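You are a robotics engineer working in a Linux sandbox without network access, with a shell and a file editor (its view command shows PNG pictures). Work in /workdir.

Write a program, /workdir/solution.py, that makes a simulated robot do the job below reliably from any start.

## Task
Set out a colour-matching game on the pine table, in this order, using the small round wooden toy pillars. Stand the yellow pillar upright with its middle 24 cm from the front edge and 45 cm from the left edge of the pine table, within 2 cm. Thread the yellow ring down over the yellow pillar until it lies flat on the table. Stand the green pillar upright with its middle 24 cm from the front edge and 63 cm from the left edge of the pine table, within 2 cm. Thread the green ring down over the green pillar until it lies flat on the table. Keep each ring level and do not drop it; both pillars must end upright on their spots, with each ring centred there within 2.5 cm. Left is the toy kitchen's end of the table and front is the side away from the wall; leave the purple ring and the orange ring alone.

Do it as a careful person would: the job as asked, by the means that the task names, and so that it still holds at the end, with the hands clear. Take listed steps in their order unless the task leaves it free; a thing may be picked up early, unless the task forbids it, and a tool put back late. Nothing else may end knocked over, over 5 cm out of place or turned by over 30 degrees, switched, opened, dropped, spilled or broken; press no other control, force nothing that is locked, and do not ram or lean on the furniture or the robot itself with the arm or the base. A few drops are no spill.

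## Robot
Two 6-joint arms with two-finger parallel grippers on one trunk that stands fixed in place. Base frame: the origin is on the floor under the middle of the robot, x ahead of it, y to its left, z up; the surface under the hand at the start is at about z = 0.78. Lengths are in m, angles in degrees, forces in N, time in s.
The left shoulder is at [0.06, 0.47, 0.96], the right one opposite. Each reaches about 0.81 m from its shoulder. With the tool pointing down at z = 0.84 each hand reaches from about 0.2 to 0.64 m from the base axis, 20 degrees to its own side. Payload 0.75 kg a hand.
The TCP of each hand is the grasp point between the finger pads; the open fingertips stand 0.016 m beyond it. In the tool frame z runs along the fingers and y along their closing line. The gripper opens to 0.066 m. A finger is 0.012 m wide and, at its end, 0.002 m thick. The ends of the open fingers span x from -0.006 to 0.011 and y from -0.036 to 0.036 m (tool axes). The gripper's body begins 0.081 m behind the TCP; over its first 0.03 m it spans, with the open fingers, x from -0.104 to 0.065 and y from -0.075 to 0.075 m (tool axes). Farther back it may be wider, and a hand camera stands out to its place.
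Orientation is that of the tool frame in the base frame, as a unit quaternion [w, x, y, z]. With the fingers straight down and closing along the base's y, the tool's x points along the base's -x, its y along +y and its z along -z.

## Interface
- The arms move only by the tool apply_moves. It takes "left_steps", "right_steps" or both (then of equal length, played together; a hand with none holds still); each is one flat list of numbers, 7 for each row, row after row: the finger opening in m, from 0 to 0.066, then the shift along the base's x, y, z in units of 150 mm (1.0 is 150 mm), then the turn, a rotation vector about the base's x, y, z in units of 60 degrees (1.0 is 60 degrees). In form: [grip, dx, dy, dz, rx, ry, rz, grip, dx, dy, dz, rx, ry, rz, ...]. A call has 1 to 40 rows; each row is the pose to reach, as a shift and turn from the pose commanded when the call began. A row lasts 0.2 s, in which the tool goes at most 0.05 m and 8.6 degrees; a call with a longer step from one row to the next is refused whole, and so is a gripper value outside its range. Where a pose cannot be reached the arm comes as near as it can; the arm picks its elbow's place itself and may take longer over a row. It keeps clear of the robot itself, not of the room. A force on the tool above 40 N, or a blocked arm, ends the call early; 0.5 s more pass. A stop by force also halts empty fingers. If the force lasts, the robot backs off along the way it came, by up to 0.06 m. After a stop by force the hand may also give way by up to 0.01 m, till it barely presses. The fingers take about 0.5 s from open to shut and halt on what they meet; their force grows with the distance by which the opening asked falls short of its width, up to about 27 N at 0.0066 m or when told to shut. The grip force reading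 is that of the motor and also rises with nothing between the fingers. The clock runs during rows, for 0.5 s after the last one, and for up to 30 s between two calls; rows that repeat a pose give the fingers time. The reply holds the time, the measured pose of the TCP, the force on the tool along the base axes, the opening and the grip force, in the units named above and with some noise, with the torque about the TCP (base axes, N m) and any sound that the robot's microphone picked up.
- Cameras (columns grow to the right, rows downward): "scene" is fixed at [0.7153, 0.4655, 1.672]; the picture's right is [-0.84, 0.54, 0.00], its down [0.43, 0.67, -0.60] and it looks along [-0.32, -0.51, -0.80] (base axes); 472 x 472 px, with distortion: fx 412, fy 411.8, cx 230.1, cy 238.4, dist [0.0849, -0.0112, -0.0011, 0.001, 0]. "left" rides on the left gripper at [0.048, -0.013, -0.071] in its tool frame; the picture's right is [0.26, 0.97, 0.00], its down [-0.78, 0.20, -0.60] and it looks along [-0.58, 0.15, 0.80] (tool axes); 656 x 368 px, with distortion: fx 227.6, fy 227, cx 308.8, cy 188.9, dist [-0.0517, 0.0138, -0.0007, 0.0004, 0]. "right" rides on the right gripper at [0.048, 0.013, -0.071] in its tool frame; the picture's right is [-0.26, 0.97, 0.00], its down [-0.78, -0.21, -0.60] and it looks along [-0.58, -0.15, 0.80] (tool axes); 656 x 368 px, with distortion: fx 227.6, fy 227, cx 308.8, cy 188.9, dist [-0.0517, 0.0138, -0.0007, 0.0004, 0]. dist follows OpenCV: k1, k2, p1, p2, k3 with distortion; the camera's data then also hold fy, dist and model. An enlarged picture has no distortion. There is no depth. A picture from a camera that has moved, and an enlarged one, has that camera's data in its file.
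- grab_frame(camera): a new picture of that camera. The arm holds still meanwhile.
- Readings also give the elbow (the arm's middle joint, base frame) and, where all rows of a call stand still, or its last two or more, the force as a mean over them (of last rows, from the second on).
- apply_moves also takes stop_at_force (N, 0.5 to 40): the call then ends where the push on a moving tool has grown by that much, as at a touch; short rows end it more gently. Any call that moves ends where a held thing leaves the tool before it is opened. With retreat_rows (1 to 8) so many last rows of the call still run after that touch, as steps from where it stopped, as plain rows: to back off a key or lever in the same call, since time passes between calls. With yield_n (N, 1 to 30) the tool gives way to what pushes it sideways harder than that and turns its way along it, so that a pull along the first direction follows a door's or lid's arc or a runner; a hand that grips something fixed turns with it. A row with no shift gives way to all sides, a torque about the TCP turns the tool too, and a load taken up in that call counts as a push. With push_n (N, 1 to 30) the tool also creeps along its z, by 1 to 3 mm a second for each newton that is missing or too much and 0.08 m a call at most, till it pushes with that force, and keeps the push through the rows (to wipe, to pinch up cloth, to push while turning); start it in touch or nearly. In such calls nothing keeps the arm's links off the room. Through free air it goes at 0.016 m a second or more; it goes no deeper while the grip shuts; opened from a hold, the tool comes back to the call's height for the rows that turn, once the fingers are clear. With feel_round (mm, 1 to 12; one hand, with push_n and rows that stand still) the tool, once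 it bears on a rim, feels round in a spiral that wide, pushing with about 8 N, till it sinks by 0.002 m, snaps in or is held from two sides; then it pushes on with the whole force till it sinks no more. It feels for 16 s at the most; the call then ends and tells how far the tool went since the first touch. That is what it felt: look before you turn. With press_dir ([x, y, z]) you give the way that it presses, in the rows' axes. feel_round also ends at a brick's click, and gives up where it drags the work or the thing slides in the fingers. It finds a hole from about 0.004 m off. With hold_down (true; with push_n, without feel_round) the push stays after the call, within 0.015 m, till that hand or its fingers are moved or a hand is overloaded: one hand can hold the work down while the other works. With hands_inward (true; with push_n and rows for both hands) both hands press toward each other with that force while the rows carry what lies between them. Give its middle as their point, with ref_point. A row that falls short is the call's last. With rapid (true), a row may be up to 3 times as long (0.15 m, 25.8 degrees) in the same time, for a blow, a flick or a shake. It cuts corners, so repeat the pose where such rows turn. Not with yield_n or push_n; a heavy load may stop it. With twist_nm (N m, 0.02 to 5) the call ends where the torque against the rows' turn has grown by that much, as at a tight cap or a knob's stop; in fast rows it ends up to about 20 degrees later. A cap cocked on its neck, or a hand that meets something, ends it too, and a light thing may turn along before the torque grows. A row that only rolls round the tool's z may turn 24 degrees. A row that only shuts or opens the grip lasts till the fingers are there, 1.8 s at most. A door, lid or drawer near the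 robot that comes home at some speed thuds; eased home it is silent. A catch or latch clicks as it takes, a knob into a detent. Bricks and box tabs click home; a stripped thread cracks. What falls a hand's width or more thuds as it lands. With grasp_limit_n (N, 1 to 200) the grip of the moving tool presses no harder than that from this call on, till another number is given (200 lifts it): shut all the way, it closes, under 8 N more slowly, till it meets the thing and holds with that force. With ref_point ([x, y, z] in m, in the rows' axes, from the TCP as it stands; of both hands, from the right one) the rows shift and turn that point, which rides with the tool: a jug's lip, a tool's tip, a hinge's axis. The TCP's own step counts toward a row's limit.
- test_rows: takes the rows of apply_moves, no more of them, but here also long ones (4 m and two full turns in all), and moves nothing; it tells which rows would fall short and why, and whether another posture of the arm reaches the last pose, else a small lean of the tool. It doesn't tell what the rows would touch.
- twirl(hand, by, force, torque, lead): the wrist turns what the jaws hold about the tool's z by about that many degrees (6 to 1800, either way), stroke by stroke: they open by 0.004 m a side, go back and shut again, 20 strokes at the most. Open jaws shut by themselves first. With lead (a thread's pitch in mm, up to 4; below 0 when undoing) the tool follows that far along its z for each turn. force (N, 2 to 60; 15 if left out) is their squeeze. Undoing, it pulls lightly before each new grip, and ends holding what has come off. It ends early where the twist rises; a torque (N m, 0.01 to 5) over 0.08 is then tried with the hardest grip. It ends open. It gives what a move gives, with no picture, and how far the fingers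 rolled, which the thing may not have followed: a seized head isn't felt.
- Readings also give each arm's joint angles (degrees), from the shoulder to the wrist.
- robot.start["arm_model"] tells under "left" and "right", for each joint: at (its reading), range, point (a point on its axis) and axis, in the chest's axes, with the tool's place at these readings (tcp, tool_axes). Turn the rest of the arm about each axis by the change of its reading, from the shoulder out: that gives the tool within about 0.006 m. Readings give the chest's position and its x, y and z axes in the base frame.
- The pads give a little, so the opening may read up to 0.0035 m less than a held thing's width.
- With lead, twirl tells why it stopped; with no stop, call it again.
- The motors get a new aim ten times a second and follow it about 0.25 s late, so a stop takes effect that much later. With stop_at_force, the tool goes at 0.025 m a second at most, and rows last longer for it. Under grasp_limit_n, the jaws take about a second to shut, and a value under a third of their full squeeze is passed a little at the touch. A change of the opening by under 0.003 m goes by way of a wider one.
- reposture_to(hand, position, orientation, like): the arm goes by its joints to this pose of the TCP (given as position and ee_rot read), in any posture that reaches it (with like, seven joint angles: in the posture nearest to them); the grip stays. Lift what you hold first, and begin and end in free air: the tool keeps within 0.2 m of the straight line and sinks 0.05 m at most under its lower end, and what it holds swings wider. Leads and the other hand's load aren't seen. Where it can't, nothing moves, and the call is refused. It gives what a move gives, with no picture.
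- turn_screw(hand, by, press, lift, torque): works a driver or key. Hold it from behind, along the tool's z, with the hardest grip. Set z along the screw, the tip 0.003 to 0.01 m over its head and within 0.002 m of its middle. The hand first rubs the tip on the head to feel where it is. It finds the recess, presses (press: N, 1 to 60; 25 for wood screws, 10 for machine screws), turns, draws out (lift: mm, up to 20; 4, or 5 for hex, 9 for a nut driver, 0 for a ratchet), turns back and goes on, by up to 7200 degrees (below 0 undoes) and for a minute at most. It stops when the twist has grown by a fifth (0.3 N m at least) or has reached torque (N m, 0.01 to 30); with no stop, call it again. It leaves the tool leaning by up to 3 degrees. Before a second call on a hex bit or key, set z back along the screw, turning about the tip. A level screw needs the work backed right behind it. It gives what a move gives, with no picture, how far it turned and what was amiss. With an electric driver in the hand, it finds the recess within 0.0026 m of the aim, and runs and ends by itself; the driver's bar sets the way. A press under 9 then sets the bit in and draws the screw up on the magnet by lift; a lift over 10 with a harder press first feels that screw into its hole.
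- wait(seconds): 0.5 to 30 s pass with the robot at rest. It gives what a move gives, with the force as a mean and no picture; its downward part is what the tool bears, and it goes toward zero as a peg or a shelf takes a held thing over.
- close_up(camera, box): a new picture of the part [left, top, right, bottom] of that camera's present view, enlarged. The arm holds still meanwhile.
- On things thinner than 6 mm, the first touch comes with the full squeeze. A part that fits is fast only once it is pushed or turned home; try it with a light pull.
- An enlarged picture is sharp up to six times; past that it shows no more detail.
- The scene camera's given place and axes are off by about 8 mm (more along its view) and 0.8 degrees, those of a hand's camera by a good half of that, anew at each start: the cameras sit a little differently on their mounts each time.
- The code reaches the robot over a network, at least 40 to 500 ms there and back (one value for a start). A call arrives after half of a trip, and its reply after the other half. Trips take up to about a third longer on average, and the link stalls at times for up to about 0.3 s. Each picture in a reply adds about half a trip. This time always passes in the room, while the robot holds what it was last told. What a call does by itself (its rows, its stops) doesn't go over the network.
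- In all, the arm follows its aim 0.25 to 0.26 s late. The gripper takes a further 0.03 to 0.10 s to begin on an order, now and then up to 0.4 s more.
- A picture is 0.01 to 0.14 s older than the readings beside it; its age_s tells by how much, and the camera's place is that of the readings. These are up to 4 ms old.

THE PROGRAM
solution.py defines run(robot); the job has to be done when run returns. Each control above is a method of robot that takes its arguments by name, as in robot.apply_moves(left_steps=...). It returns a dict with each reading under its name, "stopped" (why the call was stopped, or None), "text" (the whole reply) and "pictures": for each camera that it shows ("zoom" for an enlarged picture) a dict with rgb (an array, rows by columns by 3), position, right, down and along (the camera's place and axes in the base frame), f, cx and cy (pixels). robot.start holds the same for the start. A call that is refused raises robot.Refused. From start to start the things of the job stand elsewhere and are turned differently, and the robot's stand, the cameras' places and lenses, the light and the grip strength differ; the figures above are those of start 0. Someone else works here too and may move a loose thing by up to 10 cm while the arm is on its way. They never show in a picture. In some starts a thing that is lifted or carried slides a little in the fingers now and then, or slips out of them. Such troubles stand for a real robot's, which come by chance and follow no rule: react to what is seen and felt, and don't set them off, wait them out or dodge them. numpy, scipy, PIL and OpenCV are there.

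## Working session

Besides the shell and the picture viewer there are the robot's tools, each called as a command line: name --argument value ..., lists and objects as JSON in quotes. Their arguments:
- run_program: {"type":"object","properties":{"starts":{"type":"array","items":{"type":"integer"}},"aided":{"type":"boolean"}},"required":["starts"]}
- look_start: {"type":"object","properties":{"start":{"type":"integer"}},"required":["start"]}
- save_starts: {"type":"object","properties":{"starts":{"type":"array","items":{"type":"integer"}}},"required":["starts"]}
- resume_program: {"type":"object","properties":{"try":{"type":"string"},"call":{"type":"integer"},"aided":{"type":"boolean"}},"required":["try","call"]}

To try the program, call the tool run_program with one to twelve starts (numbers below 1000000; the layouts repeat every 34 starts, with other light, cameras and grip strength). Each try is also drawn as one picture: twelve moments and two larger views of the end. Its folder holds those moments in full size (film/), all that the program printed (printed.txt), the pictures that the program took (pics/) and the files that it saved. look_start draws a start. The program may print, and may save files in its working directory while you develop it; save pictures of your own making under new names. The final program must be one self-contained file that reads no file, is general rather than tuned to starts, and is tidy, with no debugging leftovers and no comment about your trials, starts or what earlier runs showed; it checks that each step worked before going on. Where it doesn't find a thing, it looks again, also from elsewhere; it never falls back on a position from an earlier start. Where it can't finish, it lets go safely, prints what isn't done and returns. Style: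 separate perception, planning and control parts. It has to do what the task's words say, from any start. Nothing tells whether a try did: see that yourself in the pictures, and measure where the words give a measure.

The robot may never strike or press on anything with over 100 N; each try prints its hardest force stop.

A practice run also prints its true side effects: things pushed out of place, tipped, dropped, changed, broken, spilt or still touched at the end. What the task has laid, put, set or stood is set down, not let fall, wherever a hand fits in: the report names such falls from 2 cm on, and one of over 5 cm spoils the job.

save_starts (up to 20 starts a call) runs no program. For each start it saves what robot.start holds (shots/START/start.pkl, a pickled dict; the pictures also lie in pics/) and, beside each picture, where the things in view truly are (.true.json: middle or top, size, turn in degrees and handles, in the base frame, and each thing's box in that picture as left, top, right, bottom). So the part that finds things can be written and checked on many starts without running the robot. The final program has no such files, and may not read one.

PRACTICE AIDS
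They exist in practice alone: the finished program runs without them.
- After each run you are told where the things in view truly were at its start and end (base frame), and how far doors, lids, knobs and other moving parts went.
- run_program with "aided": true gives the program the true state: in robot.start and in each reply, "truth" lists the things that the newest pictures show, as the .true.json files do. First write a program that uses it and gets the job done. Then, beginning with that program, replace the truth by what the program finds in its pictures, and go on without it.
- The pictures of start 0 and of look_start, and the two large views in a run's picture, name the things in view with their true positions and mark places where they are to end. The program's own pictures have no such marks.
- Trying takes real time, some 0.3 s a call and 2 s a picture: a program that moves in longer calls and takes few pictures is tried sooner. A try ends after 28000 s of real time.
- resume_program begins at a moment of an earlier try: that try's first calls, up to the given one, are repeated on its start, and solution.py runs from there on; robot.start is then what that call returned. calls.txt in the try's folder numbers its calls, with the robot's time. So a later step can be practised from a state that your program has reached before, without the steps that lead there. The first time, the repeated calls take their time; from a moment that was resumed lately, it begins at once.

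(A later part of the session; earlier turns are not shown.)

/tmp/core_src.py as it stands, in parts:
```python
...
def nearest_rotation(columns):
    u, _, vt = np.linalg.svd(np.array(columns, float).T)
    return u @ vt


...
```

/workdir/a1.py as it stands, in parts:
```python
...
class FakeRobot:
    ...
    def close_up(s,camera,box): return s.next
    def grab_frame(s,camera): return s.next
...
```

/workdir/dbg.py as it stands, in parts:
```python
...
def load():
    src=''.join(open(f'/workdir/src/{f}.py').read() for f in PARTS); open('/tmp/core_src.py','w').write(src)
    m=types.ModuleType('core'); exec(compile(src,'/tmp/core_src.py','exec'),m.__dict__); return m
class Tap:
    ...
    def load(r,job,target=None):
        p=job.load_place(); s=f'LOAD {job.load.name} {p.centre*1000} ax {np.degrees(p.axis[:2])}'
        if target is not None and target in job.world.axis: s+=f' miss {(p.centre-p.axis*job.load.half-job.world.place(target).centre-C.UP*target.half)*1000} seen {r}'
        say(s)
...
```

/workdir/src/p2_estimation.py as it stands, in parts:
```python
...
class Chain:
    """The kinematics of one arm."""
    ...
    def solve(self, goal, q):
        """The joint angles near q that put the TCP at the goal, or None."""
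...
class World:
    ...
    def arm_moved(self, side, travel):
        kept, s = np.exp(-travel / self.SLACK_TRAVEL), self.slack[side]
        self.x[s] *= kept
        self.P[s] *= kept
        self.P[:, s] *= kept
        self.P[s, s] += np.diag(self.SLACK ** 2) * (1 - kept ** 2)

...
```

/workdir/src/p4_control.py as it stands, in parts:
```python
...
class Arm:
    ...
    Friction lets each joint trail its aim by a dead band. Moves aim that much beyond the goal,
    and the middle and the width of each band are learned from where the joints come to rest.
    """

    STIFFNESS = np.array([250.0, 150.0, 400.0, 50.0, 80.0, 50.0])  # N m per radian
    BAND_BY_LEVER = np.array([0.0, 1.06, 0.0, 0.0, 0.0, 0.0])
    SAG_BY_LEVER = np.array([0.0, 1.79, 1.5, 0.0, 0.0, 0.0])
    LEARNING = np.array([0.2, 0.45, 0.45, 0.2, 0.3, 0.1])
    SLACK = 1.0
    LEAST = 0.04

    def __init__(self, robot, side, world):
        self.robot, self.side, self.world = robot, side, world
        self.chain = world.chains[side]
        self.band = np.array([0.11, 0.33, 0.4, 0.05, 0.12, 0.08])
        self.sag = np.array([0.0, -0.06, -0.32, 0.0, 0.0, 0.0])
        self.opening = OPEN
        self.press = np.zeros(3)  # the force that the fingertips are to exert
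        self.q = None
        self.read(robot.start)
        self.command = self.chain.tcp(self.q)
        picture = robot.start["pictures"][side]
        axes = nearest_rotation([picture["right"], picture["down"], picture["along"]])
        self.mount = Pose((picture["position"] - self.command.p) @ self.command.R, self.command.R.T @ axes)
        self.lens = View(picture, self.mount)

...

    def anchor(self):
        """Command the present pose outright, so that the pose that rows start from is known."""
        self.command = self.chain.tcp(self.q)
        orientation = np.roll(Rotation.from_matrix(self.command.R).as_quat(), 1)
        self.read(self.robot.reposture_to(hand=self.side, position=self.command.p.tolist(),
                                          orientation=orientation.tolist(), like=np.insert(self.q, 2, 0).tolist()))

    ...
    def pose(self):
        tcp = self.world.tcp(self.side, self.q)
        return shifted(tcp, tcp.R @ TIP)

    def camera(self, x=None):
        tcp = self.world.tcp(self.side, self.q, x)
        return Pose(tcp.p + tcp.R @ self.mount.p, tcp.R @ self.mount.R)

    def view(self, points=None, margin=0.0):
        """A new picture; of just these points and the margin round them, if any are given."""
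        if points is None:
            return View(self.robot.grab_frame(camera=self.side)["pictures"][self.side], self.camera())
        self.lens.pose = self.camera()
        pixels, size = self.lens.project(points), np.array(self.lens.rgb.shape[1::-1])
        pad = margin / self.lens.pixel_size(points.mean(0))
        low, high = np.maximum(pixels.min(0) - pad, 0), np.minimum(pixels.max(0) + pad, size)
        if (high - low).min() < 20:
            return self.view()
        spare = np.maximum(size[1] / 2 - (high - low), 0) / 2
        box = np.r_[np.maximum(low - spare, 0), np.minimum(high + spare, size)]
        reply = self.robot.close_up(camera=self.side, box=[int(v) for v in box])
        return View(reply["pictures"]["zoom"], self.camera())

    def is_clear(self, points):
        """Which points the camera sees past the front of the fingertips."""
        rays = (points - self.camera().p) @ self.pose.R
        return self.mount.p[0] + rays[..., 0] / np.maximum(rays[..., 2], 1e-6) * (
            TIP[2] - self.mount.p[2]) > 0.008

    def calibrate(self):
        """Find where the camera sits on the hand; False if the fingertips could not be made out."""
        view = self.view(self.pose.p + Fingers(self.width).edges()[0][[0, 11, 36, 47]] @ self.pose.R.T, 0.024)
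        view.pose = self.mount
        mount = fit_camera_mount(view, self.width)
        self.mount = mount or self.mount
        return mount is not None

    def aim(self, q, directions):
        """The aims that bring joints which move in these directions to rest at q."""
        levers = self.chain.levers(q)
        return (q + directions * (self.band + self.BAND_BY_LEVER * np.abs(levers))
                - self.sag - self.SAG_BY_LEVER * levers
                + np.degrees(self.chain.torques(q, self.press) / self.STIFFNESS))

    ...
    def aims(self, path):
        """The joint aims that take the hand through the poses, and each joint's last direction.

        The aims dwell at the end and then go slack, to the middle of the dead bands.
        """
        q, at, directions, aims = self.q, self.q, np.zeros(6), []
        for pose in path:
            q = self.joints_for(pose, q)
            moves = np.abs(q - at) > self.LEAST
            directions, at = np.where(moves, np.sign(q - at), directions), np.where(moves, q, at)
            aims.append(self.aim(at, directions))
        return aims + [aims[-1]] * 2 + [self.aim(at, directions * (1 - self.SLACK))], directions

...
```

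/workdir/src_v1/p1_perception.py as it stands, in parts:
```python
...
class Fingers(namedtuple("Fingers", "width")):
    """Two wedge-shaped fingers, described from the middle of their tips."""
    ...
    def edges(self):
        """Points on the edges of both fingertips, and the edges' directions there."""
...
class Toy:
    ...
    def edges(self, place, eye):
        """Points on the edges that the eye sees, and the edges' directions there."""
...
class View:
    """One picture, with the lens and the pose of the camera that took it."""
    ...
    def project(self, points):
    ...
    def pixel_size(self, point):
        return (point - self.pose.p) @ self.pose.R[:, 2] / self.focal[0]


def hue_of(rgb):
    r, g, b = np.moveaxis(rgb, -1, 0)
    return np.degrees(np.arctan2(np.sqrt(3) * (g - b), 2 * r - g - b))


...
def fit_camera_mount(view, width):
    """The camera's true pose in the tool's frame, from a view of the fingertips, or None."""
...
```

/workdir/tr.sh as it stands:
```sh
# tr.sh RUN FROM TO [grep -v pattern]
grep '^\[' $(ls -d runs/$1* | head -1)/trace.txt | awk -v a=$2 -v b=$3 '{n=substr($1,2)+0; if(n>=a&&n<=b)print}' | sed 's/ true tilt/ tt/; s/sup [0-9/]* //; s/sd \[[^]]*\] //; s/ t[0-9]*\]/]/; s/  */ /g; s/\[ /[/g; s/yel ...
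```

```bash
cd /workdir && python - <<'E'
import pickle,numpy as np
log,_=pickle.load(open('/workdir/runs/023_start4/log.pkl','rb'))
seen=set()
for n,k,r in log:
    if n in seen or n=='start': continue
    seen.add(n); print(n,list(r.keys()))
    for c,p in r['pictures'].items(): print('   ',c,{a:b for a,b in p.items() if a!='rgb'})
E
```

```text
reposture_to ['stopped', 'text', 'time_s', 'left_position', 'left_ee_rot', 'left_contact_force', 'left_torque', 'left_width', 'left_grasp_force', 'left_joint angles', 'left_elbow', 'right_position', 'right_ee_rot', 'right_contact_force', 'right_torque', 'right_width', 'right_grasp_force', 'right_joint angles', 'right_elbow', 'chest position', 'chest axes', 'truth', 'pictures']
apply_moves ['stopped', 'text', 'time_s', 'left_position', 'left_ee_rot', 'left_contact_force', 'left_torque', 'left_width', 'left_grasp_force', 'left_joint angles', 'left_elbow', 'right_position', 'right_ee_rot', 'right_contact_force', 'right_torque', 'right_width', 'right_grasp_force', 'right_joint angles', 'right_elbow', "left joints allow a turn about the tool's z of", "right joints allow a turn about the tool's z of", 'chest position', 'chest axes', 'truth', 'pictures']
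close_up ['stopped', 'text', '1.97 times; it has an f, cx and cy of its own', 'truth', 'pictures']
    zoom {'position': array([0.2411, 0.421 , 1.1697]), 'right': array([0.004 , 0.9995, 0.0302]), 'down': array([ 0.8698, -0.0184,  0.493 ]), 'along': array([ 0.4933,  0.0243, -0.8695]), 'f': 448.4, 'cx': 338.1, 'cy': 247.5, 'age_s': 0.024}
grab_frame ['stopped', 'text', 'taken', 'truth', 'pictures']
    left {'position': array([0.2412, 0.421 , 1.1699]), 'right': array([0.0038, 0.9995, 0.0302]), 'down': array([ 0.8695, -0.0182,  0.4936]), 'along': array([ 0.4939,  0.0244, -0.8692]), 'f': 227.6, 'cx': 308.8, 'cy': 188.9, 'fy': 227.0, 'dist': array([-0.0517,  0.0138, -0.0007,  0.0004,  0.    ]), 'model': 'radial', 'age_s': 0.025}
```

```bash
cd /workdir && python - <<'E'
p='src/p4_control.py'; s=open(p).read()
s=s.replace('''    SLACK = 1.0
    LEAST = 0.04
''','').replace('> self.LEAST','> 0.04')
s=s.replace('''        """The joint aims that take the hand through the poses, and each joint's last direction.

        The aims dwell at the end and then go slack, to the middle of the dead bands.
        """''','''        """The joint aims that take the hand through the poses, and each joint's last direction."""''')
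s=s.replace('''        return aims + [aims[-1]] * 2 + [self.aim(at, directions * (1 - self.SLACK))], directions''','''        return aims + [aims[-1]] * 2, directions''')
a=s.index('        self.q = None'); b=s.index('    def anchor')
s=s[:a]+'''        self.q = np.array(robot.start[f"{side}_joint angles"], float)[Chain.JOINTS]
        self.read(robot.start)
        self.command = self.chain.tcp(self.q)
        picture = robot.start["pictures"][side]
        eye = pose_of(picture)
        self.given_mount = Pose((eye.p - self.command.p) @ self.command.R, self.command.R.T @ eye.R)
        self.mount, self.calibrated = self.given_mount, False
        self.lens = View(picture, self.mount)

    def note(self, tcp, rough):
        """Take in a reading of the TCP, which is finer than that of the joints."""
        fine = self.chain.solve(tcp, rough)
        before, self.q = self.q, rough if fine is None else fine
        self.world.arm_moved(self.side, np.abs(self.q - before).max())

    def read(self, reply):
        R = Rotation.from_quat(np.roll(reply[f"{self.side}_ee_rot"], -1)).as_matrix()
        self.note(Pose(np.array(reply[f"{self.side}_position"]), R),
                  np.array(reply[f"{self.side}_joint angles"], float)[Chain.JOINTS])
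        self.width = reply[f"{self.side}_width"]

'''+s[b:]
a=s.index('    def view(self, points=None'); b=s.index('    def is_clear')
s=s[:a]+'''    def box_round(self, points, margin):
        """The part of the camera's view that holds the points and a margin, or None."""
        self.lens.pose = self.camera()
        pixels, size = self.lens.project(points), np.array(self.lens.rgb.shape[1::-1])
        pad = margin / self.lens.pixel_size(points.mean(0))
        low, high = np.maximum(pixels.min(0) - pad, 0), np.minimum(pixels.max(0) + pad, size)
        if (high - low).min() < 20:
            return None
        spare = np.maximum(size[1] / 2 - (high - low), 0) / 2
        return [int(v) for v in np.r_[np.maximum(low - spare, 0), np.minimum(high + spare, size)]]

    def view(self, box=None):
        """A new picture, enlarged if a box is given. It also tells where the arm has crept to."""
        if box:
            picture = self.robot.close_up(camera=self.side, box=box)["pictures"]["zoom"]
        else:
            picture = self.robot.grab_frame(camera=self.side)["pictures"][self.side]
        eye = pose_of(picture)
        R = eye.R @ self.given_mount.R.T
        self.note(Pose(eye.p - R @ self.given_mount.p, R), self.q)
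        return View(picture, self.camera())

'''+s[b:]
a=s.index('    def calibrate(self):'); b=s.index('    def aim(self')
s=s[:a]+'''    def calibrate(self):
        """Find where the camera sits on the hand, from a picture of the fingertips."""
        corners = Fingers(self.width).edges()[0][[0, 11, 36, 47]]
        view = self.view(self.box_round(self.pose.p + corners @ self.pose.R.T, 0.024))
        view.pose = self.given_mount
        mount = fit_camera_mount(view, self.width)
        self.mount, self.calibrated = mount or self.given_mount, mount is not None

'''+s[b:]
open(p,'w').write(s)
p='src/p1_perception.py'; s=open(p).read()
s=s.replace('''def hue_of(rgb):''','''def pose_of(picture):
    return Pose(np.array(picture["position"]),
                nearest_rotation([picture["right"], picture["down"], picture["along"]]))


def hue_of(rgb):''')
open(p,'w').write(s)
E
sed -n '/^class Rig/,$p' src/p4_control.py | head -20; bash tr.sh 023_start4 150 215 'see ' | cut -c1-170
```

```text
class Rig:
    """Plays moves on one arm or on both together."""

    def __init__(self, robot, world):
        self.robot = robot
        self.arms = {side: Arm(robot, side, world) for side in world.chains}

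    def _play(self, aims, **options):
        rows = {arm: arm.rows(aims[arm]) for arm in aims}
        try:
            reply = self.robot.apply_moves(**{f"{arm.side}_steps": rows[arm][0] for arm in rows}, **options)
        except self.robot.Refused as refusal:
            raise Setback(f"a move was refused ({refusal})") from refusal
        for arm in self.arms.values():
            arm.read(reply)
        for arm in aims:
            arm.command = arm.chain.tcp(arm.q) if reply["stopped"] else rows[arm][1]
        if reply["stopped"]:
            raise Setback(f"a move was stopped ({reply['stopped']})")

[150] move r [427.8 -137.7 795.9] e [-0.2 -0.5 1.3] r 0.3 w 29.4 F [-5 -6 0]
[151] move r [427.5 -138.2 792.9] e [0.6 0.5 1.4] r 0.2 w 29.4 F [-4 -4 -1]
[152] move r [428.1 -137.7 792.9] e [1.2 1. 1.2] r 0.4 w 29.4 F [8 9 2]
[152] == release
[152] put gring
[153] fingers [('right', 0.0483, 0.0)]
[154] move r [427.5 -139.6 824.4] e [0.9 -0.8 -1.5] r 0.3 w 48.3 F [8 8 -1]
[155] move r [425. -143.4 870. ] e [-0.2 -1.4 -3.2] r 0.1 w 48.3 F [2 1 -3]
[156] == take gring
[157] move l [362.8 -35.7 870. ] e [-1.9 1.6 -2.7] r 0.7 w 65.9 F [0 0 0] | r [432.4 -203.6 870. ] e [1.6 0.7 3.5] r 0.3 w 65.9 F [13 6 0]
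[160] move l [374.3 -57.8 821. ] e [1.3 -0.1 -3. ] r 0.3 w 65.9 F [6 -10 -1] | r [422.4 -173.9 821. ] e [1.9 -0.6 0.6] r 0.2 w 65.9 F [1 1 -1]
[161] move l [374.3 -57.8 821. ] e [-0.3 1.4 -5.3] r 0.6 w 65.9 F [2 -5 -5] | r [422.4 -173.9 821. ] e [-0.4 -0.1 -0.5] r 0.2 w 65.9 F [-1 0 -2]
[162] move l [374.3 -57.8 821. ] e [-1. 0.9 -1. ] r 0.4 w 65.9 F [-2 2 -2] | r [422.4 -173.9 821. ] e [-0.2 -0.1 0.7] r 0.2 w 65.9 F [-3 0 -1]
[165] move l [382.4 -72.5 791. ] e [0.5 -1.8 2.7] r 0.5 w 65.9 F [-6 8 -1] | r [417.4 -156.9 791. ] e [0.7 -0.1 2.5] r 0.4 w 65.9 F [-2 0 -2]
[166] move l [382.4 -72.5 791. ] e [1.1 -0.7 0.9] r 0.3 w 65.9 F [4 -5 0] | r [417.4 -156.9 791. ] e [-1.2 -0.3 -1.7] r 0.3 w 65.9 F [-3 -2 -2]
[167] move l [382.4 -72.5 791. ] e [-0.7 1.3 -2.5] r 0.4 w 65.9 F [3 -6 -3] | r [417.4 -156.9 791. ] e [-1.1 -0.8 -0.5] r 0.2 w 65.9 F [-4 -1 -1]
[170] move l [382.2 -72.3 791. ] e [-0.6 0.6 -1.5] r 0.2 w 65.9 F [0 -1 -2] | r [417.1 -156.7 791. ] e [1.3 -0.3 0.8] r 0.5 w 65.9 F [-5 -3 -1]
[171] move l [382.2 -72.3 791. ] e [-0.4 0.8 -0.9] r 0.4 w 65.9 F [0 1 -2] | r [417.1 -156.7 791. ] e [-0.2 -0.1 -0.2] r 0.2 w 65.9 F [-9 -3 -1]
[172] move l [382.2 -72.3 791. ] e [-0.1 0.6 -0.2] r 0.3 w 65.9 F [-1 2 0] | r [417.1 -156.7 791. ] e [0.9 0.3 -0.1] r 0.3 w 65.9 F [6 3 -3]
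[175] move l [385.8 -78.8 791. ] e [-0.1 0.3 1.6] r 0.6 w 65.9 F [8 -14 -2] | r [415. -149.3 791. ] e [1.7 -0.4 -0.1] r 0.2 w 65.9 F [4 0 -4]
[176] move l [385.8 -78.5 792.6] e [1.7 -1.1 1. ] r 0.5 w 65.9 F [3 -4 -1] | r [416.7 -149.7 790.9] e [-0.8 0.1 0.3] r 0.8 w 65.9 F [1 -5 -3]
[177] move l [387.4 -79.6 793.6] e [0.9 -0.4 0.8] r 0.3 w 65.9 F [-1 5 -2] | r [416. -149.6 791.2] e [-0.4 -0.2 0.4] r 0.6 w 65.9 F [-2 -10 -2]
[178] move l [388.3 -80. 802.3] e [1.2 -0.8 -2.5] r 0.4 w 65.9 F [6 -10 -1] | r [415.6 -149.7 799.7] e [0.8 -0.4 0.4] r 0.9 w 65.9 F [6 -6 -4]
[180] LOAD gring [407.9 -112.8 801.3] ax [0.2 1.1]
[180] == lower_onto gpillar
[181] move l [389.6 -80.8 862.2] e [1.4 0.6 1. ] r 0.3 w 65.9 F [4 -6 -1] | r [416.4 -150.1 861.1] e [1.3 1.3 1.7] r 0.5 w 65.9 F [6 -5 -1]
[183] LOAD gring [409.4 -111.8 864.4] ax [-0.1 -0.2]
[184] move l [468.1 -82.4 860.7] e [-0. 0.6 7.8] r 0.7 w 65.9 F [-2 7 1] | r [494.8 -151. 860.5] e [-1.6 -0.3 -2.9] r 0.5 w 65.9 F [11 -4 -2]
[186] LOAD gring [485.9 -114.1 864.8] ax [2.8 -7.7] miss [-1.4 1.5 11.9] seen True
[187] move l [468.5 -81.1 857. ] e [1.5 -2.9 4.8] r 0.3 w 65.9 F [-2 7 1] | r [495.2 -152.8 858.8] e [1.4 -2.8 -0.8] r 0.4 w 65.9 F [12 -3 0]
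[189] LOAD gring [488.7 -117.2 861.7] ax [1.8 -3.5] miss [1.6 -2.8 8.8] seen True
[190] move l [468.5 -80.3 854. ] e [1.7 -0.8 -2.4] r 0.4 w 65.9 F [11 -12 0] | r [495. -152.6 855.6] e [1.5 -1.2 0.9] r 0.3 w 65.9 F [9 -6 0]
[192] LOAD gring [488.4 -114.9 855.1] ax [-1.1 2.7] miss [1.7 -1.9 2.2] seen True
[193] move l [468.3 -79.8 857. ] e [-0.3 0.4 -3.3] r 0.5 w 65.9 F [1 1 -2] | r [495.2 -152.4 858.5] e [-0.6 0.8 -1.3] r 0.1 w 65.9 F [-4 -11 -3]
[195] LOAD gring [486.6 -113. 856.8] ax [-0.5 0.9] miss [-0.1 0.3 3.8] seen True
[196] move l [468.4 -79.9 854. ] e [0.3 -0.7 2.8] r 0.5 w 65.9 F [3 0 0] | r [495. -152.3 855.9] e [0.6 -0.5 1.9] r 0.1 w 65.9 F [-12 -16 -4]
[198] LOAD gring [487.2 -113.8 858.2] ax [-0. -0.2] miss [0.1 0.1 5.2] seen True
[199] move l [468.5 -80.4 845.2] e [2.5 -0. 9.2] r 0.7 w 65.9 F [-18 28 -2] | r [495.3 -152.8 846.9] e [2.4 0.2 6.1] r 0.8 w 65.9 F [12 -5 3]
[201] LOAD gring [489.5 -114. 855.4] ax [1.8 -2.4] miss [1.9 0.2 2.4] seen True
[202] move l [468.7 -80.3 859.2] e [-1.7 0.2 -3.1] r 0.3 w 65.9 F [-6 11 -4] | r [495.5 -152.6 861.3] e [-1.5 0.4 -6.6] r 0.7 w 65.9 F [-1 -9 -2]
[204] LOAD gring [485.7 -113.2 857.3] ax [1.2 -1.7] miss [-1.9 0.8 4.3] seen True
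[205] move l [468.6 -80.5 856.2] e [-0.1 -0.5 0.5] r 0.2 w 65.9 F [-4 9 -2] | r [495.6 -152.4 858.1] e [-0.5 -0.5 -1.8] r 0.2 w 65.9 F [-4 -11 -4]
[207] LOAD gring [487. -114.2 858.1] ax [0.9 -1.9] miss [-0.2 0.1 5.1] seen True
[208] move l [468.4 -80.8 853.3] e [-0. 0.9 -2.8] r 0.3 w 65.9 F [-9 16 -3] | r [495.1 -152.6 855.1] e [0.3 0.6 1.1] r 0.2 w 65.9 F [9 -5 0]
[210] LOAD gring [487.2 -113.5 855.2] ax [-1.1 2.9] miss [0.4 -0.6 2.2] seen True
[211] move l [468.2 -80. 853.4] e [-0.6 -1. -1.1] r 0.2 w 65.9 F [13 -14 1] | r [495.1 -152.1 854.8] e [-0.9 -1.2 -1.8] r 0.4 w 65.9 F [0 -9 -1]
[213] LOAD gring [486.3 -114.4 854.5] ax [0.1 -0.5] miss [-0.8 -0.6 1.5] seen True
[214] move l [468.5 -80.3 853.4] e [0.1 -0.4 3.9] r 0.8 w 65.9 F [-2 7 0] | r [495.2 -152.5 855.2] e [0.2 -0.1 -3. ] r 0.3 w 65.9 F [-3 -9 -5]
```

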